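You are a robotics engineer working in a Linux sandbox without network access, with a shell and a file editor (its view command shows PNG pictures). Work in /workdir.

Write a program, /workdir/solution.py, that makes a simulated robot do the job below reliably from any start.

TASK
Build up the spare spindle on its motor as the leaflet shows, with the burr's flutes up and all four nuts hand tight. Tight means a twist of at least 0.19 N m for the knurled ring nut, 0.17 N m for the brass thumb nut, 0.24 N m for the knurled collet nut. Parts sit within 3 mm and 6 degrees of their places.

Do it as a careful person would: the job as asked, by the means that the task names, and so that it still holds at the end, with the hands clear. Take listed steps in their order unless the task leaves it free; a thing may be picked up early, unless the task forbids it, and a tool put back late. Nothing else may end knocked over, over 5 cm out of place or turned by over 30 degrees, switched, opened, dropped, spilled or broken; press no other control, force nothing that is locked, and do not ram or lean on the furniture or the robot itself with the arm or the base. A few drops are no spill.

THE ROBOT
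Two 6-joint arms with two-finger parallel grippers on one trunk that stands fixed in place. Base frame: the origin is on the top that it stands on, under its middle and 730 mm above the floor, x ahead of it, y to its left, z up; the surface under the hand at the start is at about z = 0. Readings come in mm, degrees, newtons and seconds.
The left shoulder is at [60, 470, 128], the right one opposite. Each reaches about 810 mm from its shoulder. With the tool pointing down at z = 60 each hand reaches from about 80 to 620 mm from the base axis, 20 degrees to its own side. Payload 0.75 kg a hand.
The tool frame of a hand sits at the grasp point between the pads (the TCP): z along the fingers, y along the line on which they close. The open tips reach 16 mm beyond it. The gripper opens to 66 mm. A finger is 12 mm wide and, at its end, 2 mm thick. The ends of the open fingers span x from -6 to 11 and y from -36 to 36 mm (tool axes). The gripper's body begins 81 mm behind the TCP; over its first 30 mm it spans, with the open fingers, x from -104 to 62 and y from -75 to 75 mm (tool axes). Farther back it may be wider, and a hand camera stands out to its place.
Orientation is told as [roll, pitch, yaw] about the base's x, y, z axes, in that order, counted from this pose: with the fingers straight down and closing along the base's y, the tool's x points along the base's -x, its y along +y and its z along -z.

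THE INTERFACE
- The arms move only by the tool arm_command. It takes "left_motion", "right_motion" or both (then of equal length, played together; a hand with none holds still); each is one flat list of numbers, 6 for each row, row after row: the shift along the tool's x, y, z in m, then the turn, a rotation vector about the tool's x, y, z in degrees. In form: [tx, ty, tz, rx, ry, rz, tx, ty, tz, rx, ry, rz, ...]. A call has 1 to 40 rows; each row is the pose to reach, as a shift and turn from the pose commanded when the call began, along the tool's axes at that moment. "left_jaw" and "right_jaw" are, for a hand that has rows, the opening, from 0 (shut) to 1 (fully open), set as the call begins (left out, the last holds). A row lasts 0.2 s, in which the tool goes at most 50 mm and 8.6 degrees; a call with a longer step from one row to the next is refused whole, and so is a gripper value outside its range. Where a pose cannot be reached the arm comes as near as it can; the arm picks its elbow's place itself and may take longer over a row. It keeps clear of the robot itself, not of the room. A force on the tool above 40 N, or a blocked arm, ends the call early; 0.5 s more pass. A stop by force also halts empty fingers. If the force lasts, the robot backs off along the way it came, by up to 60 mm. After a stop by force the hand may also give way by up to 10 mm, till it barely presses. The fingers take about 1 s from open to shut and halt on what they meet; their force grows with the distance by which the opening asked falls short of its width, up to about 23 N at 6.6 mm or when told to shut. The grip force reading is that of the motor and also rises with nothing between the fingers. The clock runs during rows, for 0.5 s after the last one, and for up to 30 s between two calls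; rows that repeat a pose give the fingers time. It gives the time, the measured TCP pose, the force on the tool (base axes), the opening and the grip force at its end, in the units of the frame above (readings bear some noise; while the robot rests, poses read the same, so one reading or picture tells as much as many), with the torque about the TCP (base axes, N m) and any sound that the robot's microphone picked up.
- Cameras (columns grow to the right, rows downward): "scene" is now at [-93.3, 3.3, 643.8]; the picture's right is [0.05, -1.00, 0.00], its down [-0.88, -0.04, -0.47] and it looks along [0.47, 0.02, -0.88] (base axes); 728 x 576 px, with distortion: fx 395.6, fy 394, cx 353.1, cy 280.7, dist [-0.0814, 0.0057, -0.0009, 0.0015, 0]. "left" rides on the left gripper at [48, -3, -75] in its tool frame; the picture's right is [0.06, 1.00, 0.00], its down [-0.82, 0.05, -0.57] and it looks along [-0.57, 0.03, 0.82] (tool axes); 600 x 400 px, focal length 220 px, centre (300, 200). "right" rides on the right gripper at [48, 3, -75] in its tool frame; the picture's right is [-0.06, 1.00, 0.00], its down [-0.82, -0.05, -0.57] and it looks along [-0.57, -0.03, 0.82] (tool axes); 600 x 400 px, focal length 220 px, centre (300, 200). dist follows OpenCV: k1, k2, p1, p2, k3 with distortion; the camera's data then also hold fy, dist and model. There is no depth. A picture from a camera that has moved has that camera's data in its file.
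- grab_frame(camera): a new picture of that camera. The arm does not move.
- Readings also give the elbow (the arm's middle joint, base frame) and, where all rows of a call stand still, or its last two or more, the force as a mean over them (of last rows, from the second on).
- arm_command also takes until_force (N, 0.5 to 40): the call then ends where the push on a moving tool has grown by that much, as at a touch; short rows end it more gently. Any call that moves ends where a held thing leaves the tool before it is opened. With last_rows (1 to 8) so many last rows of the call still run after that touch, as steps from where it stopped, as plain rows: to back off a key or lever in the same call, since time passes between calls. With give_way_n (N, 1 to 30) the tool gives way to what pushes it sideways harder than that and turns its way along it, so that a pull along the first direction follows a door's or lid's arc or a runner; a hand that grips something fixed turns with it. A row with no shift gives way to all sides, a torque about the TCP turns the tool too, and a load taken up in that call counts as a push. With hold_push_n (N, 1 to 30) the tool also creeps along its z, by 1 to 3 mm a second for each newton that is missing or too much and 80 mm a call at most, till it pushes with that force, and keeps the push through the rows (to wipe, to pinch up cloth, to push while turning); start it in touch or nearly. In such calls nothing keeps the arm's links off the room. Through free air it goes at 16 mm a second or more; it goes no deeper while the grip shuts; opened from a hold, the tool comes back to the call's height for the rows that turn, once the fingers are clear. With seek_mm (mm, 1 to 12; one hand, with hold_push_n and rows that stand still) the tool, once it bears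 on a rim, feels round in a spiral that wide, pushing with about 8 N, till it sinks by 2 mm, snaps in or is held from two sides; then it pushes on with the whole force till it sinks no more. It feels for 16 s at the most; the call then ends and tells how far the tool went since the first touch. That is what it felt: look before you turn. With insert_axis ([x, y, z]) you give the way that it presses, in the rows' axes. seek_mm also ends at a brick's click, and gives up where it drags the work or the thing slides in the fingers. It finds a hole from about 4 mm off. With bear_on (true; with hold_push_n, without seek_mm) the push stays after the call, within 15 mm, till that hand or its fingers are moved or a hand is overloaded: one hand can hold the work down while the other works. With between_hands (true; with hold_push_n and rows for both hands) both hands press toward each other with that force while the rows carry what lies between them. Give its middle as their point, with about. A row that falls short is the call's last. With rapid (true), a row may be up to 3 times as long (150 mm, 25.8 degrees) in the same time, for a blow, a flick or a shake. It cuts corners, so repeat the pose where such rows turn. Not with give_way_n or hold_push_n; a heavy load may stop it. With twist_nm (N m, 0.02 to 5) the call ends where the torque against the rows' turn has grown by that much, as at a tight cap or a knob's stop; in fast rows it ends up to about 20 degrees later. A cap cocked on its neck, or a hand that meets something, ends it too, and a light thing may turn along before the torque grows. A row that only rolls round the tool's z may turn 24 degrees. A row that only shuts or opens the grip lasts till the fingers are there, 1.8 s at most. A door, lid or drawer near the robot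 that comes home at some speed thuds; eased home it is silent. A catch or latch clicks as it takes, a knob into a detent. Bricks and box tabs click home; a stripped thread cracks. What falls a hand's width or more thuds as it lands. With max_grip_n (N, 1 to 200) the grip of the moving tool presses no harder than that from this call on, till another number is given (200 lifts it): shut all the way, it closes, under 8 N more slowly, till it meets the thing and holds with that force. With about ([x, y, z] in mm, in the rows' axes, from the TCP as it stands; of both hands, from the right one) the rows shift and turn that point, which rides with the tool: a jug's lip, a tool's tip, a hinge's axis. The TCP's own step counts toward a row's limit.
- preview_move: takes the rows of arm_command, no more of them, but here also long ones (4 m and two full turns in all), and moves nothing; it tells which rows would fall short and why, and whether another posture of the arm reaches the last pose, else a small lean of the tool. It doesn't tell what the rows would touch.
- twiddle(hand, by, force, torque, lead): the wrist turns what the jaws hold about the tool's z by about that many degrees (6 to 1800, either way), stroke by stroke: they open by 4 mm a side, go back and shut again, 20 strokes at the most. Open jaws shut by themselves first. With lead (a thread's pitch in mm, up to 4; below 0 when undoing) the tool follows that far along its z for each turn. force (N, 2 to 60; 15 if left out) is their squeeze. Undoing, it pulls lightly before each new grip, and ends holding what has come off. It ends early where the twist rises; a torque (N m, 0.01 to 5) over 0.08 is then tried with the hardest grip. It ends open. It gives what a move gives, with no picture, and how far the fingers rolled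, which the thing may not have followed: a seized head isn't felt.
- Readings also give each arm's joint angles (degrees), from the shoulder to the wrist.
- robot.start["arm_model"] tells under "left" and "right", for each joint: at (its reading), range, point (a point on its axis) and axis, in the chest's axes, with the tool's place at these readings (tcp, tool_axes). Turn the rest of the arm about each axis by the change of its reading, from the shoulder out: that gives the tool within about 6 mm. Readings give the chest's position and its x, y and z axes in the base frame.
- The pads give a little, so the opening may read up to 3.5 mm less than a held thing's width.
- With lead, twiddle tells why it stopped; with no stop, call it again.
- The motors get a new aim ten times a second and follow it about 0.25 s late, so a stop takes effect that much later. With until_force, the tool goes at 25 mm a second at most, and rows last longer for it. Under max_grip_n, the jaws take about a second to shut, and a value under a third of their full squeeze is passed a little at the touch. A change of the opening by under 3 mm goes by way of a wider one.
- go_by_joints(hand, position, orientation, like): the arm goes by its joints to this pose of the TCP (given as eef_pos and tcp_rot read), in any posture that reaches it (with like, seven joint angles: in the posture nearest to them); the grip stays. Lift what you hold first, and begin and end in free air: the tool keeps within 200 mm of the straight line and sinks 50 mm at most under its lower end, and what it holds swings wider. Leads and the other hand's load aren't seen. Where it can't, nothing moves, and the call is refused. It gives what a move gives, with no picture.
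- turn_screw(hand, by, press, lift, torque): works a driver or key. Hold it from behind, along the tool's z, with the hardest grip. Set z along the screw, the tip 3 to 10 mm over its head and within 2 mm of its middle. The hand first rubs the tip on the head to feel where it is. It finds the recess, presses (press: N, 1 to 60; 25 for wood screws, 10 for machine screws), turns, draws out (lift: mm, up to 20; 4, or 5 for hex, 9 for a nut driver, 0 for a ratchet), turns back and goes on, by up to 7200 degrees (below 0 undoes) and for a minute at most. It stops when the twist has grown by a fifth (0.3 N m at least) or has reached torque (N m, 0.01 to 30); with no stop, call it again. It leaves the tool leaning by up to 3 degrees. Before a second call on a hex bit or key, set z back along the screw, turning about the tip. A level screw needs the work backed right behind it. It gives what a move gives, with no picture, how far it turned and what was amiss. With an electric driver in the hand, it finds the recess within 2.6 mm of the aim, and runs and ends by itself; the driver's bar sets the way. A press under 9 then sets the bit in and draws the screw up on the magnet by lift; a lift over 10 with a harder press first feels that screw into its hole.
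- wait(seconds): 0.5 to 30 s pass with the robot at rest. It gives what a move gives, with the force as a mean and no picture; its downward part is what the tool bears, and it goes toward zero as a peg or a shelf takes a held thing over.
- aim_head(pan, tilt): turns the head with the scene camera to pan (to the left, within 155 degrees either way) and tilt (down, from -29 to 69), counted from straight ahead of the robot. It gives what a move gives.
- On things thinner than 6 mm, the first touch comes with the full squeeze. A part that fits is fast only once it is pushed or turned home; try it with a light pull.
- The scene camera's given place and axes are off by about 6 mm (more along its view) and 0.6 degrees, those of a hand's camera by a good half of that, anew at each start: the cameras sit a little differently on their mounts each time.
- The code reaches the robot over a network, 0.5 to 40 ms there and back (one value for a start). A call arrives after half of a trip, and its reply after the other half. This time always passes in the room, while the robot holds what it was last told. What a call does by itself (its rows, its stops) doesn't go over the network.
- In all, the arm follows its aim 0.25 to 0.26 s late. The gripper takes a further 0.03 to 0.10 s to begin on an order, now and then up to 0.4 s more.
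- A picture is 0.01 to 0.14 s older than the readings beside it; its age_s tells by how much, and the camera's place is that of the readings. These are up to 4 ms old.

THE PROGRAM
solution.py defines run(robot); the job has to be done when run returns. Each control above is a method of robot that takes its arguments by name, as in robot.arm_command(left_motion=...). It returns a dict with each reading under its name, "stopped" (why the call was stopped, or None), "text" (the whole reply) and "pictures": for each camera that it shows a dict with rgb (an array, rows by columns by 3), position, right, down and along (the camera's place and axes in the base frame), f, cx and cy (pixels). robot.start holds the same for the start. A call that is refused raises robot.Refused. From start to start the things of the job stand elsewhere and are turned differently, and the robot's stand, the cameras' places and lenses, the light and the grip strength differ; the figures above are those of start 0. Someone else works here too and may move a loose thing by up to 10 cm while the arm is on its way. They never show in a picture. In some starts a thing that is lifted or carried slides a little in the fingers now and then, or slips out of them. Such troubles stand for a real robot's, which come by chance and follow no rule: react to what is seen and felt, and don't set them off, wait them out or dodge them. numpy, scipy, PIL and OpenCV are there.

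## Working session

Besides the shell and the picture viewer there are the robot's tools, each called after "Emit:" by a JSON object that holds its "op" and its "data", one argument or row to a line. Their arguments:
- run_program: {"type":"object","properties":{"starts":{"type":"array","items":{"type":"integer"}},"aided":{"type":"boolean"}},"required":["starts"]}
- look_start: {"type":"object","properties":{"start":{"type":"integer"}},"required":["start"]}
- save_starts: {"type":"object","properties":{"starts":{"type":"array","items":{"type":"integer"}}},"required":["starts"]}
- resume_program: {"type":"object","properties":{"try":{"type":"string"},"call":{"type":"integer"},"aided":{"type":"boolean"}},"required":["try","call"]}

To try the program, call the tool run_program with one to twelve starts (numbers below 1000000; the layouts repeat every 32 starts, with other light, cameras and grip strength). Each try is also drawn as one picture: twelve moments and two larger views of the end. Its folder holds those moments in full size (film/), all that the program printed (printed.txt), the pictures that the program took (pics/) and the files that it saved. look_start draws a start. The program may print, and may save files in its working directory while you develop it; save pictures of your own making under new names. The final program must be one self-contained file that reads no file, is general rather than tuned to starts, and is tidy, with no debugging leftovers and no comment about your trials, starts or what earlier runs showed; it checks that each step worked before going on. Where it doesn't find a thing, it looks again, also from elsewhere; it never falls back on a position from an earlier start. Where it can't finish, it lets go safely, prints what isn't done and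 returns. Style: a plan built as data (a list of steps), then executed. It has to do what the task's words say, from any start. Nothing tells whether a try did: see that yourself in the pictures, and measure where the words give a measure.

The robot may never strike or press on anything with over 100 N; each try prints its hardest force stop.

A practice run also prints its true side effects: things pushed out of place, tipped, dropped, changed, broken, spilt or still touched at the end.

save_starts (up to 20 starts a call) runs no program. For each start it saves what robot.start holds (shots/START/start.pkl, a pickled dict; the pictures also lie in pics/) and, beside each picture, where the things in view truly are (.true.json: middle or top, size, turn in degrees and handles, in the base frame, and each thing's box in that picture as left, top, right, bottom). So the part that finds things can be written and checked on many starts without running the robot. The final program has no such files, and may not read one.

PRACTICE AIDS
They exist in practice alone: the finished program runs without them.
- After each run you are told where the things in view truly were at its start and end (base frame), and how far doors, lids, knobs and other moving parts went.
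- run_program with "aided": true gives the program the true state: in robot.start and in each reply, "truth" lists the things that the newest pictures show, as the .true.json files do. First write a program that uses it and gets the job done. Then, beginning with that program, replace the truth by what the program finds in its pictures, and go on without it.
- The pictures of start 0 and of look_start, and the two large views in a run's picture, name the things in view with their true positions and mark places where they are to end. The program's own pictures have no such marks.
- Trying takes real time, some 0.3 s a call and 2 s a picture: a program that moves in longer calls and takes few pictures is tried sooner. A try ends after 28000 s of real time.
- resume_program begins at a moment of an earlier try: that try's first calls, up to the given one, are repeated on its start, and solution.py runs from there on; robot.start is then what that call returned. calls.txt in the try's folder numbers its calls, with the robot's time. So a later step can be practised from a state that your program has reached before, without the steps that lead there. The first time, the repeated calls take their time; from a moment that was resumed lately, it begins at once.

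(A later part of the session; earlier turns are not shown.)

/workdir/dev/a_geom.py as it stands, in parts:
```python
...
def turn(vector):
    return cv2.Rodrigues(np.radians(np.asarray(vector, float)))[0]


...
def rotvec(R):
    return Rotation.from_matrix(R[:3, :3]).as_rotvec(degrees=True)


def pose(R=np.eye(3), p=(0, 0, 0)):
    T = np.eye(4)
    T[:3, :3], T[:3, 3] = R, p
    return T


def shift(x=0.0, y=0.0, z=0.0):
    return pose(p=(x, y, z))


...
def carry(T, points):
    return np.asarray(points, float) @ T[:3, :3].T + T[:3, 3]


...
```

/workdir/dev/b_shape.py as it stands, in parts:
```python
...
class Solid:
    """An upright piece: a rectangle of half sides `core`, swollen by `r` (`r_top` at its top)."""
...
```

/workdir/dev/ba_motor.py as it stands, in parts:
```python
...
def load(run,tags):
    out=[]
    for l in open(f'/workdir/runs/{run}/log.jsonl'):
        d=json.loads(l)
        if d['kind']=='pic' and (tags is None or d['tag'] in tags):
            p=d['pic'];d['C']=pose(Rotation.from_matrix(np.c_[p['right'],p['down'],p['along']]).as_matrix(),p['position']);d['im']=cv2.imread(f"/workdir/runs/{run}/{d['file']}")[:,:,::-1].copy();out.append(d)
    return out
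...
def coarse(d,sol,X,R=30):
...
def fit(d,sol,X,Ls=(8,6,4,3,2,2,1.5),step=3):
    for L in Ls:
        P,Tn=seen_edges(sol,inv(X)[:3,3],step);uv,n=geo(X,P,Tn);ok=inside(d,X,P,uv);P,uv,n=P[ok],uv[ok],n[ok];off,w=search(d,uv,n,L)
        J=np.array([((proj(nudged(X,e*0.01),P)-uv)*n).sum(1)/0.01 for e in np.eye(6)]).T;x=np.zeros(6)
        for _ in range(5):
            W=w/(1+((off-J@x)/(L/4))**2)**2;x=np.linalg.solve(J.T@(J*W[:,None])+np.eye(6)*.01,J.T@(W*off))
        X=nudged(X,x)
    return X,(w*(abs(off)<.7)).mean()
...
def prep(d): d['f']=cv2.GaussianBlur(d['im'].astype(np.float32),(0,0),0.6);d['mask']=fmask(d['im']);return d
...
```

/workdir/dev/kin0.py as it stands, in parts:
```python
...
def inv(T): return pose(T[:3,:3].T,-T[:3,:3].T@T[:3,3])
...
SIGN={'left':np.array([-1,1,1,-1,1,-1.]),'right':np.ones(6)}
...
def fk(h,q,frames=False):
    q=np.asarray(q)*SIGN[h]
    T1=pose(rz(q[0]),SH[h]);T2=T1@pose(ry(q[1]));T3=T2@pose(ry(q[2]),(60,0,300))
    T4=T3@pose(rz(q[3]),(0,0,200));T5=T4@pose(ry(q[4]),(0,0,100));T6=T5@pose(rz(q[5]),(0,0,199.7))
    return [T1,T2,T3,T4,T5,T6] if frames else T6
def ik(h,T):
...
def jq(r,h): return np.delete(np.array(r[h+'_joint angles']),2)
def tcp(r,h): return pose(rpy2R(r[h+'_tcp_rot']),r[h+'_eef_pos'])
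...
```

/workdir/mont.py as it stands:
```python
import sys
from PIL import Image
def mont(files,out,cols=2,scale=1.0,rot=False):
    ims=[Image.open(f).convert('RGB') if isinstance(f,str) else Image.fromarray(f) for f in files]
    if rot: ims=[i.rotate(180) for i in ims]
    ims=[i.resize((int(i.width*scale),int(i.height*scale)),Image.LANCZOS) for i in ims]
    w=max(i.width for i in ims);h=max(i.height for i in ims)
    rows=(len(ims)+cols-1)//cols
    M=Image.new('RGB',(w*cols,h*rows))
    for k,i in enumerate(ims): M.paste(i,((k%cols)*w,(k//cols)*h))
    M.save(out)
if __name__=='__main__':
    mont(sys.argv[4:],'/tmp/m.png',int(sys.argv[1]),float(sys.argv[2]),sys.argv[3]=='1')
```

Emit:
{"op": "run_program", "data": {
  "starts": [9,23,13,20],
  "aided": true
}}

```text
start 9: the program ran to its end; ended at 79 s after 88 calls; force stops 0; side effects: none; picture: runs/006_start9/film.png
truly, at the start (base frame, mm): steel dowel middle [140.0, -178.0, 15.0], turned -112.0 degrees; steel dowel middle [201.0, -150.0, 27.0], turned 58.0 degrees; end shield middle [459.0, 52.0, 20.0], turned 34.0 degrees; ball bearing middle [65.0, 224.0, 6.0], turned 168.0 degrees; ball bearing middle [499.0, 179.0, 6.0], turned -18.0 degrees; brass spacer middle [376.0, 245.0, 20.0], turned 5.0 degrees; nose housing middle [308.0, 413.0, 38.0], turned -89.0 degrees; dust ring middle [261.0, -192.0, 17.0], turned -34.0 degrees; spring collet middle [345.0, -334.0, 8.0], turned -26.0 degrees; gold trimming burr middle [385.0, -260.0, 43.0], turned -90.0 degrees; knurled ring nut middle [193.0, -218.0, 18.0], turned -116.0 degrees; brass thumb nut middle [352.0, 149.0, 20.0], turned 82.0 degrees; brass thumb nut middle [160.0, 130.0, 11.0], turned -88.0 degrees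; knurled collet nut middle [269.0, -336.0, 15.0], turned -180.0 degrees; spindle motor middle [290.0, 30.0, 114.0], turned -90.0 degrees; spindle kit board middle [305.0, 30.0, 12.0], turned -90.0 degrees
truly, at the end (base frame, mm): steel dowel middle [140.0, -178.0, 15.0], turned -112.0 degrees; steel dowel middle [201.0, -150.0, 27.0], turned 58.0 degrees; end shield middle [459.0, 52.0, 20.0], turned 34.0 degrees; ball bearing middle [65.0, 224.0, 6.0], turned 168.0 degrees; ball bearing middle [499.0, 179.0, 6.0], turned -18.0 degrees; brass spacer middle [376.0, 245.0, 20.0], turned 5.0 degrees; nose housing middle [308.0, 413.0, 38.0], turned -89.0 degrees; dust ring middle [261.0, -192.0, 17.0], turned -34.0 degrees; spring collet middle [345.0, -334.0, 8.0], turned -26.0 degrees; gold trimming burr middle [385.0, -260.0, 43.0], turned -90.0 degrees; knurled ring nut middle [193.0, -218.0, 18.0], turned -116.0 degrees; brass thumb nut middle [352.0, 149.0, 20.0], turned 82.0 degrees; brass thumb nut middle [160.0, 130.0, 11.0], turned -88.0 degrees; knurled collet nut middle [269.0, -336.0, 15.0], turned -180.0 degrees
left [([-0.2, -2.8, 0.9], np.float64(0.4)), ([0.1, 0.2, -0.3], np.float64(0.1)), ([-0.1, 0.6, -0.3], np.float64(0.1))]
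left [([-2.6, -0.3, 3.3], np.float64(0.8))]
left [([1.0, -2.0, -0.4], np.float64(0.7)), ([-0.3, 0.6, 0.2], np.float64(0.3)), ([-0.5, 1.0, 0.1], np.float64(0.4))]
left [([1.3, -0.8, -0.2], np.float64(0.5))]
left [([-1.6, 0.0, 0.5], np.float64(0.8)), ([-0.8, -0.5, 0.5], np.float64(0.4)), ([0.2, 0.6, 0.4], np.float64(0.3))]
left [([1.3, 2.2, 0.2], np.float64(0.9))]
left [([1.5, -1.0, -0.2], np.float64(0.6)), ([-0.0, -0.3, 0.0], np.float64(0.4)), ([-0.7, 0.2, 0.4], np.float64(0.3))]
left [([0.1, -1.6, 8.3], np.float64(1.7))]
left [([0.1, 0.6, -5.8], np.float64(0.7)), ([-0.0, -0.6, 0.9], np.float64(0.2)), ([-0.1, -0.6, 1.8], np.float64(0.4))]
left [([0.2, 1.6, 1.8], np.float64(0.8))]
left [([-3.6, 1.0, -0.4], np.float64(0.3)), ([0.3, 0.6, -0.1], np.float64(0.4)), ([1.4, 0.3, 0.4], np.float64(0.5))]
STOP stopped in row 6 (left hand): the arm was blocked (upper arm on something outside); the commanded pose is now the measured one
left [([-42.2, -3.1, 11.4], np.float64(14.0))]
right [([-1.1, 3.4, -1.8], np.float64(0.8)), ([-0.5, 0.4, -0.2], np.float64(0.5)), ([0.2, -0.7, 0.7], np.float64(0.4))]
right [([-2.6, -1.3, 0.3], np.float64(0.4))]
right [([-0.1, 4.3, 3.2], np.float64(0.6)), ([-0.2, -0.8, -0.6], np.float64(0.6)), ([-0.3, -2.5, -0.6], np.float64(0.2))]
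right [([-1.4, -0.4, 0.5], np.float64(1.0))]
right [([-2.7, 2.7, 2.8], np.float64(0.5)), ([1.7, -0.8, 0.1], np.float64(0.6)), ([1.4, -0.8, -0.2], np.float64(0.4))]
right [([-3.5, 1.0, -1.8], np.float64(0.3))]
right [([3.0, -0.1, 3.7], np.float64(1.1)), ([-1.0, -0.4, -0.9], np.float64(0.3)), ([-1.6, -0.2, -1.4], np.float64(0.5))]
right [([-1.7, 1.1, -2.4], np.float64(0.7))]
right [([-0.8, 1.9, 4.6], np.float64(0.7)), ([-0.3, 0.4, -0.6], np.float64(0.5)), ([0.6, 0.2, -1.1], np.float64(0.3))]
right [([-2.7, 0.9, -0.3], np.float64(0.8))]
right [([1.2, 0.7, 2.2], np.float64(0.5)), ([-0.2, 0.2, -0.3], np.float64(0.5)), ([-0.4, 0.3, -0.4], np.float64(0.5))]
right [([-0.5, 1.0, 4.1], np.float64(1.4))]

start 23: the program ran to its end; ended at 82 s after 88 calls; force stops 0; side effects: none; picture: runs/006_start23/film.png
truly, at the start (base frame, mm): steel dowel middle [451.0, -83.0, 4.0], turned 90.0 degrees; steel dowel middle [185.0, 99.0, 27.0], turned -135.0 degrees; end shield middle [146.0, 236.0, 19.0], turned 61.0 degrees; ball bearing middle [207.0, 413.0, 6.0], turned -26.0 degrees; ball bearing middle [471.0, 421.0, 6.0], turned -160.0 degrees; brass spacer middle [469.0, 316.0, 8.0], turned -149.0 degrees; nose housing middle [502.0, 10.0, 29.0], turned 83.0 degrees; dust ring middle [439.0, -269.0, 15.0], turned -127.0 degrees; spring collet middle [160.0, -138.0, 8.0], turned -98.0 degrees; gold trimming burr middle [385.0, -260.0, 43.0], turned -90.0 degrees; knurled ring nut middle [256.0, -251.0, 18.0], turned 22.0 degrees; brass thumb nut middle [194.0, -188.0, 20.0], turned 39.0 degrees; brass thumb nut middle [268.0, -340.0, 8.0], turned 62.0 degrees; knurled collet nut middle [412.0, -333.0, 12.0], turned -127.0 degrees; spindle motor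 middle [290.0, 30.0, 114.0], turned -90.0 degrees; spindle kit board middle [305.0, 30.0, 12.0], turned -90.0 degrees
truly, at the end (base frame, mm): steel dowel middle [451.0, -83.0, 4.0], turned 90.0 degrees; steel dowel middle [185.0, 99.0, 27.0], turned -135.0 degrees; end shield middle [146.0, 236.0, 19.0], turned 61.0 degrees; ball bearing middle [207.0, 413.0, 6.0], turned -26.0 degrees; ball bearing middle [471.0, 421.0, 6.0], turned -160.0 degrees; brass spacer middle [469.0, 316.0, 8.0], turned -149.0 degrees; nose housing middle [502.0, 10.0, 29.0], turned 83.0 degrees; dust ring middle [439.0, -269.0, 15.0], turned -127.0 degrees; spring collet middle [160.0, -138.0, 8.0], turned -98.0 degrees; gold trimming burr middle [385.0, -260.0, 43.0], turned -90.0 degrees; knurled ring nut middle [256.0, -251.0, 18.0], turned 22.0 degrees; brass thumb nut middle [194.0, -188.0, 20.0], turned 39.0 degrees; brass thumb nut middle [268.0, -340.0, 8.0], turned 62.0 degrees; knurled collet nut middle [412.0, -333.0, 12.0], turned -127.0 degrees
left [([4.8, -1.7, -0.3], np.float64(0.9)), ([-0.9, 0.7, 1.1], np.float64(0.4)), ([-1.0, 1.0, 1.1], np.float64(0.6))]
left [([-0.1, 2.4, 2.1], np.float64(1.3))]
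left [([1.4, -0.3, -2.4], np.float64(0.7)), ([-1.1, -0.5, -0.5], np.float64(0.6)), ([-0.3, -0.0, 1.7], np.float64(0.3))]
left [([0.5, -0.4, -0.1], np.float64(0.8))]
left [([0.8, 0.4, -0.1], np.float64(0.4)), ([0.1, -0.8, 0.1], np.float64(0.2)), ([-0.4, -0.7, 0.1], np.float64(0.3))]
left [([0.9, 0.7, 0.8], np.float64(0.4))]
left [([4.4, 1.3, 1.6], np.float64(1.0)), ([-0.6, -0.3, 0.5], np.float64(0.3)), ([-1.4, -0.3, 0.4], np.float64(0.2))]
left [([-1.4, 0.3, 0.9], np.float64(0.4))]
left [([0.3, 0.9, -0.8], np.float64(0.3)), ([0.6, -0.1, 0.3], np.float64(0.7)), ([0.9, -1.2, 1.2], np.float64(0.3))]
left [([3.1, -1.9, 1.8], np.float64(0.5))]
left [([0.9, -0.1, -2.5], np.float64(0.9)), ([0.9, 0.2, 0.3], np.float64(0.6)), ([0.6, -0.3, 1.0], np.float64(0.6))]
left [([1.0, 1.3, -4.6], np.float64(0.9))]
right [([0.7, 1.0, -0.0], np.float64(0.4)), ([0.2, -0.8, -0.2], np.float64(0.5)), ([0.7, -0.5, 0.7], np.float64(0.2))]
right [([2.7, 1.0, 0.1], np.float64(0.5))]
right [([2.7, 1.8, 1.6], np.float64(0.3)), ([0.4, -0.5, 0.1], np.float64(0.2)), ([-0.2, 0.8, -0.5], np.float64(0.5))]
right [([-1.5, -5.2, -2.0], np.float64(0.7))]
right [([0.8, 0.1, 0.1], np.float64(0.4)), ([0.6, 0.2, 0.1], np.float64(0.3)), ([0.2, -0.5, 0.2], np.float64(0.7))]
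right [([-0.7, -0.2, 0.1], np.float64(0.8))]
right [([0.4, 1.8, 0.9], np.float64(0.7)), ([0.8, 0.1, -0.9], np.float64(0.2)), ([0.2, -0.0, -0.6], np.float64(0.2))]
right [([-1.0, -0.7, 0.4], np.float64(0.7))]
right [([1.8, 0.4, 1.5], np.float64(0.4)), ([0.1, 0.4, 1.0], np.float64(0.4)), ([-0.5, 0.1, 0.1], np.float64(0.2))]
right [([3.7, 1.0, -1.7], np.float64(0.4))]
right [([-2.0, -1.9, 2.2], np.float64(0.6)), ([0.4, 0.6, 0.4], np.float64(0.2)), ([0.6, 1.4, 0.6], np.float64(0.1))]
right [([-1.7, 0.3, -0.8], np.float64(0.5))]

start 13: the program crashed; ended at 27 s after 32 calls; force stops 0; side effects: none; picture: runs/006_start13/film.png
truly, at the start (base frame, mm): steel dowel middle [337.0, 45.0, 27.0], turned 170.0 degrees; steel dowel middle [215.0, -234.0, 27.0], turned 153.0 degrees; end shield middle [406.0, 135.0, 20.0], turned -135.0 degrees; ball bearing middle [330.0, 367.0, 18.0], turned -74.0 degrees; ball bearing middle [283.0, 148.0, 18.0], turned -93.0 degrees; brass spacer middle [405.0, 276.0, 8.0], turned -76.0 degrees; nose housing middle [105.0, 283.0, 34.0], turned -163.0 degrees; dust ring middle [177.0, -131.0, 17.0], turned -157.0 degrees; spring collet middle [115.0, -147.0, 14.0], turned 113.0 degrees; gold trimming burr middle [335.0, -260.0, 43.0], turned -90.0 degrees; knurled ring nut middle [465.0, 20.0, 6.0], turned -114.0 degrees; brass thumb nut middle [92.0, -192.0, 8.0], turned 27.0 degrees; brass thumb nut middle [218.0, -321.0, 8.0], turned 108.0 degrees; knurled collet nut middle [133.0, -246.0, 24.0], turned -93.0 degrees; spindle motor middle [240.0, 30.0, 114.0], turned -90.0 degrees; spindle leaflet middle [518.0, -318.0, 133.0], turned -88.0 degrees
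truly, at the end (base frame, mm): steel dowel middle [337.0, 45.0, 27.0], turned 170.0 degrees; steel dowel middle [215.0, -234.0, 27.0], turned 153.0 degrees; end shield middle [406.0, 135.0, 20.0], turned -135.0 degrees; ball bearing middle [330.0, 367.0, 18.0], turned -74.0 degrees; ball bearing middle [283.0, 148.0, 18.0], turned -93.0 degrees; brass spacer middle [405.0, 276.0, 8.0], turned -76.0 degrees; nose housing middle [105.0, 283.0, 34.0], turned -163.0 degrees; dust ring middle [177.0, -131.0, 17.0], turned -157.0 degrees; spring collet middle [115.0, -147.0, 14.0], turned 113.0 degrees; gold trimming burr middle [335.0, -260.0, 43.0], turned -90.0 degrees; knurled ring nut middle [465.0, 20.0, 6.0], turned -114.0 degrees; brass thumb nut middle [92.0, -192.0, 8.0], turned 27.0 degrees; brass thumb nut middle [218.0, -321.0, 8.0], turned 108.0 degrees; knurled collet nut middle [133.0, -246.0, 24.0], turned -93.0 degrees; spindle motor middle [240.0, 30.0, 114.0], turned -90.0 degrees; spindle kit board middle [255.0, 30.0, 12.0], turned -90.0 degrees
left [([-0.0, 0.3, -2.6], np.float64(0.9)), ([-0.6, 0.7, 0.3], np.float64(0.3)), ([0.2, 0.4, 1.0], np.float64(0.3))]
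left [([5.0, -2.5, -0.1], np.float64(0.8))]
left [([-1.7, -0.4, -0.1], np.float64(0.5)), ([0.2, 0.4, 0.6], np.float64(0.3)), ([0.3, 0.3, 0.7], np.float64(0.3))]
left [([1.9, 1.5, 4.3], np.float64(0.9))]
left [([0.0, -5.8, 1.7], np.float64(0.7)), ([0.5, 0.9, 0.6], np.float64(0.5)), ([-0.6, 1.7, -0.1], np.float64(0.2))]
left [([-2.6, -0.5, 1.7], np.float64(0.5))]
left [([-0.7, 1.4, -1.7], np.float64(0.3)), ([0.4, -0.1, -0.5], np.float64(0.5)), ([1.6, -0.5, 1.0], np.float64(0.2))]
STOP stopped in row 5 (left hand): the arm was blocked; the commanded pose is now the measured one
left [([8.7, -28.4, -3.2], np.float64(9.2))]
Traceback (most recent call last):
  File "solution.py", line 24, in run
    C=d.cmd[h];d.rows(h,[pose(Rot.from_rotvec(w,degrees=True).as_matrix()@C[:3,:3],C[:3,3]+e)])
               ~~~~~~^^^^^^^^^^^^^^^^^^^^^^^^^^^^^^^^^^^^^^^^^^^^^^^^^^^^^^^^^^^^^^^^^^^^^^^^^^
  File "/workdir/dev/kin0.py", line 53, in rows
    s.r=s.robot.arm_command(**kk);s.cmd[h]=Ts[n-1];Ts=Ts[n:];s.rec('move',s.r,hand=h)
        ~~~~~~~~~~~~~~~~~~~^^^^^^
Refused: row 1 steps farther than a row can; nothing moved

start 20: the program ran to its end; ended at 79 s after 88 calls; force stops 0; side effects: none; picture: runs/006_start20/film.png
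truly, at the start (base frame, mm): steel dowel middle [266.0, -308.0, 27.0], turned -15.0 degrees; steel dowel middle [303.0, -83.0, 27.0], turned 26.0 degrees; end shield middle [208.0, 416.0, 18.0], turned 42.0 degrees; ball bearing middle [332.0, 392.0, 12.0], turned 167.0 degrees; ball bearing middle [577.0, 239.0, 6.0], turned -164.0 degrees; brass spacer middle [403.0, 414.0, 8.0], turned -127.0 degrees; nose housing middle [92.0, 113.0, 29.0], turned 111.0 degrees; dust ring middle [277.0, -257.0, 17.0], turned 89.0 degrees; spring collet middle [388.0, -297.0, 26.0], turned 140.0 degrees; gold trimming burr middle [385.0, -260.0, 43.0], turned -90.0 degrees; knurled ring nut middle [126.0, -244.0, 6.0], turned -135.0 degrees; brass thumb nut middle [424.0, -16.0, 20.0], turned 152.0 degrees; brass thumb nut middle [449.0, -238.0, 11.0], turned -91.0 degrees; knurled collet nut middle [288.0, -348.0, 12.0], turned -77.0 degrees; spindle motor middle [290.0, 30.0, 114.0], turned -90.0 degrees; spindle kit board middle [305.0, 30.0, 12.0], turned -90.0 degrees
truly, at the end (base frame, mm): steel dowel middle [266.0, -308.0, 27.0], turned -15.0 degrees; steel dowel middle [303.0, -83.0, 27.0], turned 26.0 degrees; end shield middle [208.0, 416.0, 18.0], turned 42.0 degrees; ball bearing middle [332.0, 392.0, 12.0], turned 167.0 degrees; ball bearing middle [577.0, 239.0, 6.0], turned -164.0 degrees; brass spacer middle [403.0, 414.0, 8.0], turned -127.0 degrees; nose housing middle [92.0, 113.0, 29.0], turned 111.0 degrees; dust ring middle [277.0, -257.0, 17.0], turned 89.0 degrees; spring collet middle [388.0, -297.0, 26.0], turned 140.0 degrees; gold trimming burr middle [385.0, -260.0, 43.0], turned -90.0 degrees; knurled ring nut middle [126.0, -244.0,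 6.0], turned -135.0 degrees; brass thumb nut middle [424.0, -16.0, 20.0], turned 152.0 degrees; brass thumb nut middle [449.0, -238.0, 11.0], turned -91.0 degrees; knurled collet nut middle [288.0, -348.0, 12.0], turned -77.0 degrees
left [([1.6, -3.9, 0.8], np.float64(0.7)), ([-0.2, 1.6, -0.5], np.float64(0.4)), ([-0.3, 1.3, -0.3], np.float64(0.3))]
left [([-2.4, 1.3, 8.3], np.float64(1.7))]
left [([-1.0, -2.8, 3.0], np.float64(0.5)), ([0.8, -1.0, 3.0], np.float64(0.5)), ([0.4, 0.1, -1.6], np.float64(0.1))]
left [([-3.1, -4.3, -4.6], np.float64(0.8))]
left [([1.7, -0.9, 0.4], np.float64(0.3)), ([0.9, -0.3, 0.6], np.float64(0.4)), ([-1.2, 0.1, 0.2], np.float64(0.3))]
left [([0.3, -0.3, 3.0], np.float64(1.0))]
left [([5.5, -4.7, 1.6], np.float64(0.3)), ([-1.6, -0.3, -0.1], np.float64(0.6)), ([-0.9, 1.6, 0.6], np.float64(0.3))]
left [([3.1, -0.8, -0.6], np.float64(0.6))]
left [([-0.9, -2.6, 0.1], np.float64(0.9)), ([3.1, 1.7, 1.4], np.float64(0.7)), ([0.5, 0.9, 0.2], np.float64(0.4))]
left [([0.3, 0.3, -0.7], np.float64(0.9))]
left [([-1.0, 1.5, 0.2], np.float64(0.7)), ([-0.3, 0.9, -0.1], np.float64(0.5)), ([0.5, -0.9, -0.4], np.float64(0.2))]
STOP stopped in row 7 (left hand): the arm was blocked (upper arm on something outside); the commanded pose is now the measured one
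left [([-50.3, -13.6, 25.2], np.float64(17.0))]
right [([1.4, 2.9, 8.2], np.float64(0.7)), ([-0.7, -2.9, -0.7], np.float64(0.4)), ([-1.1, -1.9, -1.0], np.float64(0.2))]
right [([1.1, -1.6, 7.0], np.float64(0.6))]
right [([2.2, 0.5, 6.4], np.float64(0.8)), ([-1.4, -2.3, 0.4], np.float64(0.4)), ([-1.2, -1.2, 0.0], np.float64(0.2))]
right [([-1.6, -5.8, 5.6], np.float64(0.7))]
right [([1.4, -1.4, 9.2], np.float64(0.9)), ([-1.6, -2.9, 4.6], np.float64(0.3)), ([-0.7, -0.7, -1.4], np.float64(0.4))]
right [([1.5, -1.2, 7.2], np.float64(0.6))]
right [([-1.2, -4.3, 5.0], np.float64(0.7)), ([-0.2, -1.1, -0.1], np.float64(0.9)), ([2.1, 1.3, 0.3], np.float64(0.3))]
right [([0.6, -1.6, 5.8], np.float64(0.6))]
right [([-0.7, -4.0, 4.9], np.float64(0.7)), ([1.5, 2.0, 4.2], np.float64(0.7)), ([1.0, 1.2, -0.7], np.float64(0.4))]
right [([0.3, -1.7, 2.8], np.float64(0.2))]
right [([3.4, -0.8, 6.3], np.float64(0.8)), ([-1.3, 0.2, -0.2], np.float64(0.2)), ([-1.1, -0.3, -0.4], np.float64(0.2))]
right [([-2.2, -2.9, 2.7], np.float64(0.8))]
```

```bash
cd /workdir
cat > dev/fitkin_data.py <<'E'
from ba_motor import *
import kin0
RIG=[Solid(0,12,1,(128,338),(15.2,0),rims=(False,True)),Solid(12,20.2,2,(56.9,66.8),rims=(False,True)),Solid(20,78.5,5,(30,35),rims=(False,False)),
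     Solid(78.5,94.1,5.5,(32.5,54.5),holes=((28,28,4.7),(-28,-28,4.7)),holes_below=()),
     Solid(94,164.5,12.3),Solid(164.5,216.5,10.7,holes=((0,0,8.5),),holes_below=(),rims=(False,True)),
     Solid(12,24.2,3,(17.2,97),(95,-209.7),holes=((95,-130,4.1),(95,-180,4.1),(95,-235,7.5)),holes_below=(),rims=(False,True)),
     Solid(12,12.3,0.2,(7,75),(-103.8,0),rims=(False,True))]+[Solid(94,190,2.7,at=(0,s*49)) for s in(-1,1)]
if __name__=='__main__':
  out=[]
  for run,mx in(('005_start18',240),('005_start50',240),('006_start9',290),('006_start23',290),('006_start13',240),('006_start20',290)):
    for d in load(run,('top','side','kin')):
        prep(d);M=shift(mx,30,0);X=coarse(d,RIG,inv(d['C'])@M);X,q=fit(d,RIG,X,step=4)
        h=d['cam'];out.append(dict(run=run,h=h,file=d['file'],q=kin0.jq(d,h),T=kin0.tcp(d,h),C=d['C'],true=M@inv(X),qual=q,cmd=np.array(d['cmd'][h]),force=d[h+'_wrist_force']))
  pickle.dump(out,open('/workdir/dev/kin.pkl','wb'))
E
python3 - <<'E'
import json,sys;sys.path.insert(0,'/workdir/dev')
from kin0 import *
for r in('006_start9','006_start13','006_start20'):
    for l in open(f'/workdir/runs/{r}/log.jsonl'):
        d=json.loads(l)
        if d['kind']=='move' and d['stopped']: print(r,d['left_joint angles'],d['left_elbow'],d['left_eef_pos'],d['left_wrist_force'])
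E
time python3 dev/fitkin_data.py
python3 /workdir/mont.py 2 1 0 runs/006_start23/v000_scene.png runs/006_start9/film/05*
```

```text
006_start9 [35.7, -42.3, 0.0, 142.2, 0.6, 79.8, -37.2] [-70.0, 561.2, 388.5] [171.3, 387.2, 138.9] [0.6, 1.9, -2.8]
006_start13 [43.5, -37.5, 0.0, 128.7, 8.5, 79.5, -46.4] [-37.1, 565.3, 398.5] [183.0, 313.3, 200.9] [0.3, -2.1, 0.0]
006_start20 [43.5, -39.2, 0.0, 132.5, 7.0, 78.7, -34.1] [-44.1, 568.6, 398.2] [177.0, 326.3, 184.5] [-0.5, 1.1, -0.5]
real	0m59.823s
user	0m57.363s
sys	0m2.473s
```

View /tmp/m.png

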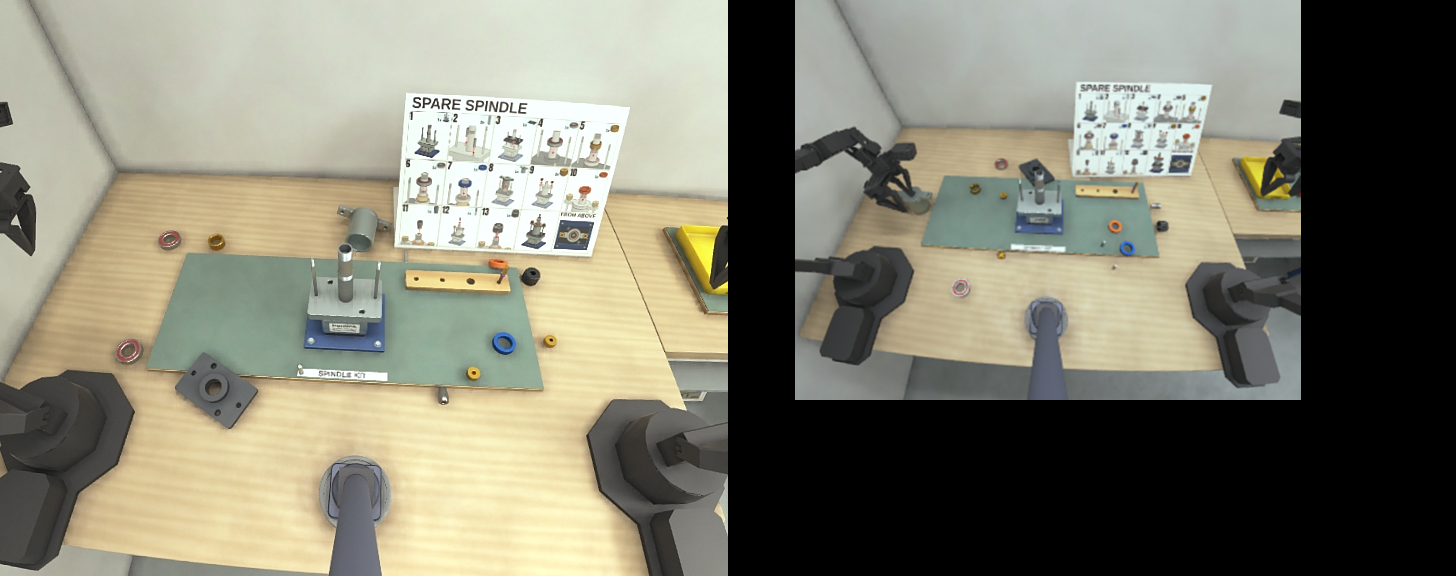

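```bash
cd /workdir; cat > dev/fitkin.py <<'E'
import sys,pickle;sys.path.insert(0,'/workdir/dev')
from a_geom import *
import kin0
from scipy.optimize import least_squares
np.set_printoptions(suppress=True,linewidth=200,precision=2)
D=[d for d in pickle.load(open('/workdir/dev/kin.pkl','rb')) if d['qual']>0.55]
AX=[2,1,1,2,1,2]
def grav(h,q):
    F=kin0.fk(h,q,True);ms=[(1,0.8,(20,0,230)),(2,0.32,(0,0,105)),(3,0.41,(0,0,50)),(4,0.12,(0,0,45)),(5,0.66,(-15,0,-100))]
    t=np.zeros(6)
    for j in range(6):
        for k,m,c in ms:
            if k>=j:t[j]+=np.cross(carry(F[k],c)-F[j][:3,3],(0,0,-9.81e-3*m))@F[j][:3,AX[j]]
    return t
for d in D:
    h=d['h'];q=kin0.ik(h,d['T']);d['q']=q if q is not None and abs(q-d['q']).max()<2 else d['q'];d['g']=grav(h,d['q'])
    d['fix']=inv(kin0.fk(h,d['q']))@d['C']
    # per-view joint errors
groups=sorted({(d['run'],d['h']) for d in D})
def pred(d,x,G,mode):
    dq=x[:6]+G[:6]*d['g']+G[6:12]*np.tanh(d['g']/G[12])
    return kin0.fk(d['h'],d['q']+dq*kin0.SIGN[d['h']])@pose(p=x[6:9])@d['fix']@pose(turn(x[9:12]))
def res(z,full=False):
    G=z[:13];R=[];
    for i,g in enumerate(groups):
        x=z[13+12*i:25+12*i]
        r=np.array([np.r_[(lambda P,T:np.r_[carry(inv(P),(290,30,60))-carry(inv(T),(290,30,60)),rotvec(T[:3,:3]@P[:3,:3].T)])(pred(d,x,G,0),d['true'])] for d in D if (d['run'],d['h'])==g])
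        if full: print(g,len(r),'off',x[:6],'cam',x[6:],'rms',np.sqrt((r**2).mean(0)),'med',np.median(abs(r),0))
        R+=[(r/(1,1,1,.25,.25,.25)).ravel(),x/np.r_[[2]*6,[2]*3,[.3]*3]]
    return np.concatenate(R+[G[:12]/3,[(G[12]-.1)/.05]])
z=np.zeros(13+12*len(groups));z[12]=.1
from scipy.sparse import lil_matrix
n=len(res(z));S=lil_matrix((n,len(z)));S[:,:13]=1;k=0
for i,g in enumerate(groups):
    m=6*sum((d['run'],d['h'])==g for d in D)+12;S[k:k+m,13+12*i:25+12*i]=1;k+=m
z=least_squares(res,z,loss='soft_l1',jac_sparsity=S,max_nfev=25).x
print(len(D),'flex',z[:6],'play',z[6:12],z[12]);res(z,True)
pickle.dump((z,groups),open('/tmp/z.pkl','wb'))
E
time python3 dev/fitkin.py
```

```text
120 flex [-0.   -0.04  0.04 -0.38 -0.08 -0.02] play [ 0.    0.07 -0.3   0.05 -0.06 -0.04] 0.08817316420116911
('005_start18', 'left') 16 off [ 0.77  0.53 -0.45 -0.29  1.9  -0.14] cam [ 1.13  2.15 -4.44 -0.13 -0.03 -0.06] rms [0.87 1.56 0.94 0.34 0.51 0.12] med [0.73 0.56 0.63 0.28 0.46 0.1 ]
('005_start18', 'right') 4 off [-0.86 -0.24  0.31  2.    0.61  1.44] cam [-2.01 -0.88 -1.03  0.43  0.3   0.27] rms [0.11 0.44 0.46 0.07 0.11 0.08] med [0.07 0.42 0.44 0.04 0.05 0.06]
('005_start50', 'left') 16 off [ 0.78  0.43 -0.5  -0.29  1.91 -0.3 ] cam [ 1.95 -2.21 -0.62  0.11 -0.19 -0.09] rms [0.95 0.57 0.83 0.25 0.55 0.15] med [0.89 0.52 0.8  0.18 0.48 0.13]
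('005_start50', 'right') 4 off [-0.82 -0.21  0.35  1.93  0.57  1.3 ] cam [ 1.93 -0.45  0.78  0.15  0.13  0.14] rms [0.06 0.38 0.23 0.05 0.1  0.09] med [0.03 0.32 0.22 0.03 0.04 0.08]
('006_start13', 'left') 8 off [-0.19  0.39  0.06  0.91  0.77  2.79] cam [-2.14  1.33  0.04 -0.21 -0.15 -0.07] rms [0.48 0.66 0.85 0.07 0.11 0.12] med [0.36 0.6  0.59 0.04 0.07 0.08]
('006_start20', 'left') 12 off [ 2.01  0.18 -0.21 -4.68  1.68  1.13] cam [-0.51 -0.42  4.52 -0.37 -0.21 -0.09] rms [0.86 0.6  0.75 0.11 0.11 0.09] med [0.59 0.39 0.55 0.08 0.08 0.09]
('006_start20', 'right') 12 off [-0.16  0.02 -0.01  0.93 -0.09  1.7 ] cam [-3.18 -1.01  4.62  0.09  0.    0.06] rms [0.34 0.59 0.62 0.11 0.09 0.1 ] med [0.32 0.31 0.31 0.1  0.07 0.05]
('006_start23', 'left') 12 off [-1.    0.72 -0.28  2.46  0.51 -2.03] cam [-6.26  0.37  4.55 -0.01  0.33  0.12] rms [0.68 0.89 0.67 0.12 0.28 0.1 ] med [0.32 0.45 0.44 0.08 0.12 0.04]
('006_start23', 'right') 12 off [-0.55 -0.23  0.4   1.02  0.92 -2.13] cam [ 3.07 -5.89  0.62  0.27 -0.08 -0.05] rms [0.59 1.42 0.95 0.08 0.07 0.11] med [0.2  0.72 0.58 0.08 0.06 0.07]
('006_start9', 'left') 12 off [-0.19  0.16  0.57  0.71 -0.02  1.7 ] cam [-3.48  2.    4.56 -0.06 -0.17 -0.1 ] rms [1.29 1.29 1.2  0.25 0.48 0.18] med [0.56 0.73 0.76 0.14 0.13 0.09]
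('006_start9', 'right') 12 off [-1.82  0.65 -0.37  3.84  2.17 -4.34] cam [-2.71 -4.36  4.89 -0.42 -0.07 -0.05] rms [1.11 3.65 1.34 0.31 0.22 0.21] med [0.5  1.82 0.67 0.26 0.22 0.17]
real	0m32.875s
user	0m32.885s
sys	0m0.116s
```

```bash
cd /workdir; cat > dev/fitkin2.py <<'E'
exec(open('/workdir/dev/fitkin.py').read().split("z=np.zeros(13")[0])
z,groups=pickle.load(open('/tmp/z.pkl','rb'))
for g in [('005_start50','left'),('006_start9','right'),('006_start9','left')]:
    x=z[13+12*groups.index(g):][:12];print(g)
    for d in D:
        if (d['run'],d['h'])==g:
            def f(dq):
                xx=x.copy();xx[:6]=dq;P=pred(d,xx,np.r_[np.zeros(12),1],0);T=d['true']
                return np.r_[carry(inv(P),(290,30,60))-carry(inv(T),(290,30,60)),4*rotvec(T[:3,:3]@P[:3,:3].T)]
            dq=least_squares(f,x[:6]).x
            print((d['q']*kin0.SIGN[d['h']]).round(0),'g',d['g'][1:5],'dq',dq,round(d['qual'],2))
E
python3 dev/fitkin2.py
```

```text
('005_start50', 'left')
[-68.  27.  45.   0. 108.  22.] g [7.31 3.55 0.03 0.09] dq [ 1.06  0.62 -1.59 -0.43  2.48  0.12] 0.84
[-68.  27.  45.   0. 108. -22.] g [ 7.31  3.54 -0.04  0.09] dq [ 1.24  1.16 -2.35 -0.69  2.97  0.23] 0.86
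[-68.  27.  45.   0. 108. -68.] g [ 7.26  3.49 -0.09  0.04] dq [ 1.32  1.49 -2.96 -0.85  3.39  0.21] 0.81
[ -68.   27.   45.    0.  108. -113.] g [ 7.2   3.42 -0.09 -0.04] dq [ 1.57  1.35 -2.71 -1.13  3.25  0.31] 0.78
[ -68.   27.   44.    0.  108. -157.] g [ 7.17  3.36 -0.04 -0.09] dq [ 1.61  0.86 -1.81 -1.17  2.65  0.37] 0.74
[-68.  27.  45.   0. 108.  22.] g [7.36 3.55 0.03 0.08] dq [ 1.06  0.73 -1.74 -0.45  2.56  0.13] 0.79
[-68.  27.  45.   0. 108.  67.] g [7.31 3.5  0.08 0.03] dq [ 1.18  0.26 -1.06 -0.61  2.15  0.1 ] 0.84
[-68.  27.  45.   0. 108. 112.] g [ 7.22  3.42  0.08 -0.04] dq [ 1.35 -0.07 -0.38 -0.84  1.66  0.22] 0.82
[-68.  28.  45.   0. 108. 157.] g [ 7.18  3.36  0.03 -0.09] dq [ 1.54  0.18 -0.76 -1.1   1.92  0.34] 0.86
[-68.  29.  41.   0. 111.  22.] g [7.38 3.48 0.03 0.09] dq [ 1.06  0.97 -2.24 -0.45  2.86  0.12] 0.83
[-54.  -9.  92.   0.  97.  36.] g [3.78 3.68 0.05 0.07] dq [ 1.44  0.58 -0.77 -0.58  1.84  0.44] 0.83
[-45. -17. 121. -42.  49.  69.] g [3.07 3.92 0.39 0.23] dq [ 1.25  0.71 -0.71 -1.15  2.27  0.25] 0.84
[-64. -21. 134. -21.  13.  28.] g [2.69 3.95 0.06 0.57] dq [ 1.7   0.48 -0.74 -5.53  2.35  4.67] 0.81
[-34.   5. 107. -59.  73. 109.] g [ 5.02  3.42  0.58 -0.17] dq [ 0.68  0.43 -0.78 -0.52  2.06 -0.73] 0.85
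[-33.  13. 112. -70.  73. 126.] g [ 5.46  2.99  0.54 -0.35] dq [ 0.59  0.3  -0.83 -0.37  2.03 -1.06] 0.79
[-37.   7. 101. -62.  75. 105.] g [ 5.35  3.52  0.62 -0.14] dq [ 0.85  0.52 -0.68 -0.7   2.16 -0.57] 0.82
('006_start9', 'right')
[ 62. -23. 117. -10.  67. -22.] g [2.46 3.94 0.06 0.32] dq [-1.87  0.52 -0.33  3.82  1.92 -4.61] 0.78
[ 49. -29. 124. -17.  75. -30.] g [1.68 3.83 0.15 0.19] dq [-1.27  1.13 -0.63  3.71  1.39 -3.82] 0.8
[ 51. -16. 110.  -6.  86. -43.] g [2.97 3.7  0.01 0.07] dq [-1.77  0.42 -0.33  3.6   2.06 -4.45] 0.77
[   0.  -17.  130.   40.   76. -113.] g [ 2.5   3.28 -0.47 -0.18] dq [-1.46  0.78 -1.38  3.37  2.68 -3.61] 0.84
[ 15. -41. 124.  28.  91. -56.] g [ 0.45  3.71 -0.39  0.11] dq [-1.81  1.18 -1.1   4.01  2.28 -4.41] 0.78
[ 24. -45. 145.  10.  87. -51.] g [-0.11  3.56 -0.19 -0.03] dq [-2.51  1.17 -1.24  3.96  2.16 -5.22] 0.73
[ -13.  -27.  130.   41.   75. -103.] g [ 1.69  3.6  -0.5  -0.03] dq [-1.1   0.86 -1.02  3.98  2.03 -3.61] 0.78
[ 17. -39. 144.  24.  65. -51.] g [ 0.59  3.71 -0.31  0.15] dq [-2.28  1.57 -1.56  4.39  2.34 -4.91] 0.77
[ 69. -26. 116.   3.  97.  -4.] g [ 1.82  3.64 -0.04  0.01] dq [-1.98  0.55 -0.51  3.5   2.39 -4.54] 0.79
[-11. -44. 130.  31. 101. -68.] g [ 0.01  3.56 -0.44 -0.04] dq [-0.58  1.49 -1.48  3.73  1.94 -3.38] 0.76
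[ 38.   2.  95.   2.  93. -81.] g [ 4.77  3.49 -0.12 -0.11] dq [-1.73  0.23 -0.52  3.51  2.45 -4.37] 0.8
[ 89. -23. 113. -18.  83.  18.] g [2.32 3.81 0.24 0.17] dq [-2.72  0.55 -0.43  4.22  2.27 -5.66] 0.79
('006_start9', 'left')
[-25.  28.  73. -26.  93. 123.] g [ 7.27  3.37  0.37 -0.21] dq [-0.46  0.3  -0.11  0.69  0.24  1.73] 0.81
[-26.  -6. 120. -40.  45.  93.] g [4.03 3.61 0.36 0.13] dq [-0.92 -1.57  1.31  1.88 -0.83  1.12] 0.66
[-29.   8.  86.  -6.  92.  75.] g [ 5.43  3.58  0.16 -0.04] dq [-0.26 -0.    0.32  0.86  0.17  1.71] 0.85
[-23.  18.  66. -27. 115.  91.] g [ 6.32  3.37  0.37 -0.2 ] dq [-0.34 -0.6   1.47  0.81 -0.8   1.7 ] 0.83
[-24. -16. 120. -15.  57.  68.] g [3.06 3.81 0.23 0.25] dq [-0.36  0.23  0.33  0.73 -0.27  1.55] 0.81
[-21. -22. 126.  -4.  53.  60.] g [2.45 3.85 0.11 0.32] dq [ 0.88  0.45  0.23 -0.45 -0.01  3.28] 0.78
[-26.  16.  83.   1.  94.  77.] g [ 6.18  3.45  0.08 -0.14] dq [-0.18 -0.14  0.74  0.55 -0.14  1.62] 0.81
[-22.   7.  81. -25.  91. 114.] g [ 5.4   3.61  0.37 -0.01] dq [-0.24  0.04  0.31  0.96 -0.01  1.58] 0.83
[ -8.  11. 100. -21.  88. 112.] g [ 5.4   3.15  0.31 -0.27] dq [-0.1  -0.04  0.54  0.39 -0.06  1.87] 0.8
[-43.   2. 101.   8.  77.  67.] g [ 4.86  3.55 -0.01  0.03] dq [0.19 0.22 0.39 0.22 0.1  2.19] 0.87
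[ -2. -18. 133. -23.  79.  78.] g [ 2.21  3.19  0.32 -0.16] dq [-0.35  0.03  0.54  0.31 -0.26  1.77] 0.8
[-36. -42. 142.  -1.  80.  37.] g [0.21 3.66 0.07 0.08] dq [-0.3   0.17  0.57  0.87 -0.18  1.49] 0.79
```

```bash
cd /workdir; cat > dev/fitkin3.py <<'E'
exec(open('/workdir/dev/fitkin.py').read().split("def pred")[0])
def chain(d,x):
    h=d['h'];q=d['q']*kin0.SIGN[h]+x[:6]
    T=pose(rz(q[0]),kin0.SH[h]+x[12:15])@pose(turn((x[15],x[16],0)))@pose(ry(q[1]))@pose(ry(q[2]),(60,0,300+x[17]))@pose(rz(q[3]),(0,0,200+x[18]))@pose(ry(q[4]),(0,0,100))@pose(rz(q[5]),(0,0,199.7))
    return T@pose(p=x[6:9])@d['fix']@pose(turn(x[9:12]))
def obs(P,T): return np.r_[carry(inv(P),(290,30,60))-carry(inv(T),(290,30,60)),4*rotvec(T[:3,:3]@P[:3,:3].T)]
z,groups=pickle.load(open('/tmp/z.pkl','rb'));N=19
for d in D:
    x=np.zeros(N);x[:12]=z[13+12*groups.index((d['run'],d['h'])):][:12];r=obs(chain(d,x),d['true'])
    d['J']=np.array([(obs(chain(d,x+e*.01),d['true'])-r)/.01 for e in np.eye(N)]).T;d['r']=r-d['J']@x
def solve(name,sig,feat,fs=1,pergroup=False,show=False):
    F=[feat(d) for d in D];m=F[0].shape[1];n=N+(m if pergroup else 0);K=n*len(groups)+(0 if pergroup else m);A=np.zeros((6*len(D),K));b=np.concatenate([-d['r'] for d in D])
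    for i,d in enumerate(D):
        k=groups.index((d['run'],d['h']))*n;A[6*i:6*i+6,k:k+N]=d['J']
        if pergroup:A[6*i:6*i+6,k+N:k+n]=d['J'][:,:6]@F[i]
        elif m:A[6*i:6*i+6,-m:]=d['J'][:,:6]@F[i]
    S=np.tile(np.r_[sig,[fs]*m],len(groups)) if pergroup else np.r_[np.tile(sig,len(groups)),[fs]*m];w=np.ones(len(b))*4
    for _ in range(8):
        x=np.linalg.solve(A.T@(A*w[:,None])+np.diag(1/S**2),A.T@(w*b));r=A@x-b;w=4/(1+(r/1.)**2)
    print(name,'med',np.median(abs(r.reshape(-1,6)),0),'90%',np.percentile(abs(r.reshape(-1,6)),90,axis=0),x[K-m:] if m else '')
    if show:
        for i,g in enumerate(groups):print(g,x[i*n:i*n+n])
base=np.r_[[2]*6,[3]*3,[.4]*3,[1e-3]*7];none=lambda d:np.zeros((6,0))
solve('plain',base,none)
solve('flex',base,lambda d:np.diag(d['g'])[:,1:5])
solve('flex+play',base,lambda d:np.c_[np.diag(d['g'])[:,1:5],np.diag(np.tanh(d['g']/.1))[:,1:5]],show=True)
solve('flex+play pg',base,lambda d:np.c_[np.diag(d['g']*(1,.2,.2,1,1,1))[:,1:5],np.diag(np.tanh(d['g']/.1))[:,1:5]],.3,True)
solve('links',np.r_[base[:12],2,2,2,.3,.3,2,2],lambda d:np.diag(d['g'])[:,1:5])
solve('scale',base,lambda d:np.diag(d['q']/100),1,True)
E
time python3 dev/fitkin3.py
```

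```text
plain med [0.37 0.47 0.55 0.37 0.42 0.26] 90% [1.23 2.1  1.68 1.26 3.33 0.65] 
flex med [0.39 0.32 0.5  0.39 0.48 0.3 ] 90% [1.24 2.21 1.51 1.49 3.21 0.68] [-0.03  0.05 -0.33 -0.24]
flex+play med [0.37 0.32 0.5  0.4  0.47 0.29] 90% [1.22 2.11 1.41 1.41 3.31 0.66] [-0.04  0.03 -0.44 -0.05  0.04 -0.18  0.05 -0.05]
('005_start18', 'left') [ 0.74  0.38 -0.39 -0.2   1.82 -0.09  1.4   2.53 -3.79 -0.18 -0.09 -0.09  0.   -0.    0.   -0.    0.    0.    0.  ]
('005_start18', 'right') [-0.86 -0.32  0.33  1.98  0.53  1.42 -2.45 -1.32 -0.93  0.49  0.36  0.34  0.   -0.   -0.    0.   -0.   -0.   -0.  ]
('005_start50', 'left') [ 0.7   0.28 -0.47 -0.12  1.81 -0.25  1.83 -2.46  0.06  0.13 -0.14 -0.05  0.   -0.    0.   -0.    0.    0.    0.  ]
('005_start50', 'right') [-0.83 -0.28  0.3   1.92  0.52  1.29  2.12 -0.64  1.18  0.2   0.17  0.2   0.   -0.    0.    0.   -0.   -0.   -0.  ]
('006_start13', 'left') [-0.17  0.35 -0.02  0.96  0.79  2.75 -2.23  1.66  0.23 -0.23 -0.23 -0.05  0.   -0.    0.    0.    0.   -0.    0.  ]
('006_start20', 'left') [ 2.02  0.16 -0.27 -4.64  1.66  1.15 -0.58 -0.12  4.67 -0.4  -0.26 -0.12  0.    0.    0.   -0.    0.   -0.   -0.  ]
('006_start20', 'right') [-0.19 -0.03 -0.07  0.92 -0.11  1.65 -3.41 -1.02  4.77  0.12  0.02  0.11 -0.   -0.   -0.    0.   -0.   -0.   -0.  ]
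('006_start23', 'left') [-0.99  0.76 -0.44  2.48  0.58 -2.03 -6.16  0.32  4.86 -0.01  0.32  0.12  0.   -0.   -0.    0.    0.    0.    0.  ]
('006_start23', 'right') [-0.55 -0.24  0.3   1.02  0.92 -2.16  3.32 -6.1   0.95  0.3  -0.07 -0.03  0.    0.   -0.   -0.   -0.   -0.    0.  ]
('006_start9', 'left') [-0.14  0.11  0.42  0.7   0.06  1.72 -3.72  2.08  5.47 -0.05 -0.21 -0.11  0.    0.    0.   -0.    0.   -0.   -0.  ]
('006_start9', 'right') [-1.74  0.66 -0.4   3.74  2.13 -4.24 -2.2  -4.67  5.19 -0.49 -0.02 -0.13  0.   -0.    0.    0.    0.   -0.   -0.  ]
flex+play pg med [0.37 0.26 0.44 0.34 0.37 0.31] 90% [1.24 1.88 1.41 1.65 2.5  0.75] [-0.09  0.04 -0.33 -0.1   0.46 -0.01 -0.09 -0.22]
links med [0.22 0.29 0.27 0.24 0.2  0.18] 90% [0.69 1.78 1.06 1.03 0.69 0.57] [ 0.   -0.03 -0.05 -0.03]
scale med [0.23 0.28 0.35 0.32 0.34 0.29] 90% [1.11 1.35 1.43 1.2  1.58 1.05] [-0.95 -1.2  -2.91  0.01  0.43 -0.55]
real	0m2.987s
user	0m3.315s
sys	0m0.131s
```

```bash
cd /workdir; python3 - <<'E'
src=open('/workdir/dev/fitkin3.py').read().split("solve('plain'")[0];exec(src)
e=1e-3
solve('shift',np.r_[base[:12],3,3,3,e,e,e,e],none)
solve('tilt',np.r_[base[:12],e,e,e,.5,.5,e,e],none)
solve('len',np.r_[base[:12],e,e,e,e,e,3,3],none)
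solve('all',np.r_[base[:12],3,3,3,.5,.5,3,3],none,show=True)
solve('all+flex',np.r_[base[:12],3,3,3,.5,.5,3,3],lambda d:np.c_[np.diag(d['g'])[:,1:5],np.diag(np.tanh(d['g']/.1))[:,1:5]])
E
```

```text
shift med [0.25 0.31 0.3  0.22 0.22 0.19] 90% [1.03 2.17 1.2  0.89 0.97 0.58] 
tilt med [0.28 0.49 0.63 0.26 0.33 0.25] 90% [1.34 2.37 2.   1.23 1.38 0.66] 
len med [0.3  0.39 0.43 0.32 0.35 0.22] 90% [1.39 1.74 1.46 1.54 2.49 0.73] 
all med [0.22 0.26 0.25 0.23 0.18 0.19] 90% [0.72 1.7  0.98 1.09 0.68 0.54] 
('005_start18', 'left') [ 0.11 -0.4   0.38 -0.26  1.71 -0.67  1.03  0.79 -2.47 -0.09  0.21  0.12  6.44  1.64  1.33 -0.55 -0.02 -0.38  2.77]
('005_start18', 'right') [-0.67 -0.08 -0.1   2.03  0.55  1.5  -2.52 -0.67 -0.49  0.48  0.2   0.22  1.36 -1.33  0.59  0.14 -0.01 -0.44 -1.32]
('005_start50', 'left') [ 0.1  -0.47  0.43 -0.24  1.66 -0.83  1.49 -3.62  1.03  0.2   0.07  0.09  6.95  0.93  1.92 -0.58 -0.03 -0.73  2.42]
('005_start50', 'right') [-0.65 -0.17  0.06  1.95  0.51  1.34  1.91 -0.15  1.92  0.19  0.01  0.08  1.12 -1.44  1.01  0.17 -0.01 -0.32 -0.44]
('006_start13', 'left') [-0.24  0.07  0.03  0.87  0.98  2.67 -1.88  0.44  0.13 -0.25 -0.17  0.01  2.67 -1.18  1.21  0.02  0.   -1.73 -0.69]
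('006_start20', 'left') [ 1.6   0.08 -0.15 -4.71  1.45  0.82 -1.22 -2.16  5.02 -0.21 -0.09  0.02  4.78  1.4   2.77 -0.27  0.01 -2.29 -2.51]
('006_start20', 'right') [-0.29 -0.18 -0.2   0.85 -0.01  1.59 -4.23 -1.8   5.11  0.17 -0.02  0.1  -2.08 -0.05 -0.34  0.17 -0.01 -0.12  0.6 ]
('006_start23', 'left') [-0.76  0.32 -0.3   2.3   0.73 -1.83 -5.18 -0.46  4.56 -0.03  0.28  0.12  2.35 -3.45 -0.45  0.18  0.02 -0.18 -1.09]
('006_start23', 'right') [-0.33 -0.42  0.29  1.17  1.05 -1.95  4.39 -4.13 -1.67  0.25 -0.12 -0.1   4.38  1.66 -0.16 -0.1  -0.03 -2.64 -1.54]
('006_start9', 'left') [ 0.01 -0.04  0.63  0.69 -0.16  1.92 -4.44  3.81  2.97  0.04 -0.21 -0.13  2.28 -2.19 -0.91 -0.14 -0.   -0.99 -4.78]
('006_start9', 'right') [-1.02  1.16 -1.19  3.93  2.14 -3.56 -4.1   1.23  2.76 -0.28 -0.18 -0.32 10.47 -1.66  1.51  0.14  0.07 -4.88 -7.85]
all+flex med [0.22 0.26 0.25 0.24 0.18 0.2 ] 90% [0.75 1.74 1.02 1.09 0.68 0.56] [ 0.   -0.02 -0.04  0.08  0.01  0.06 -0.   -0.03]
```

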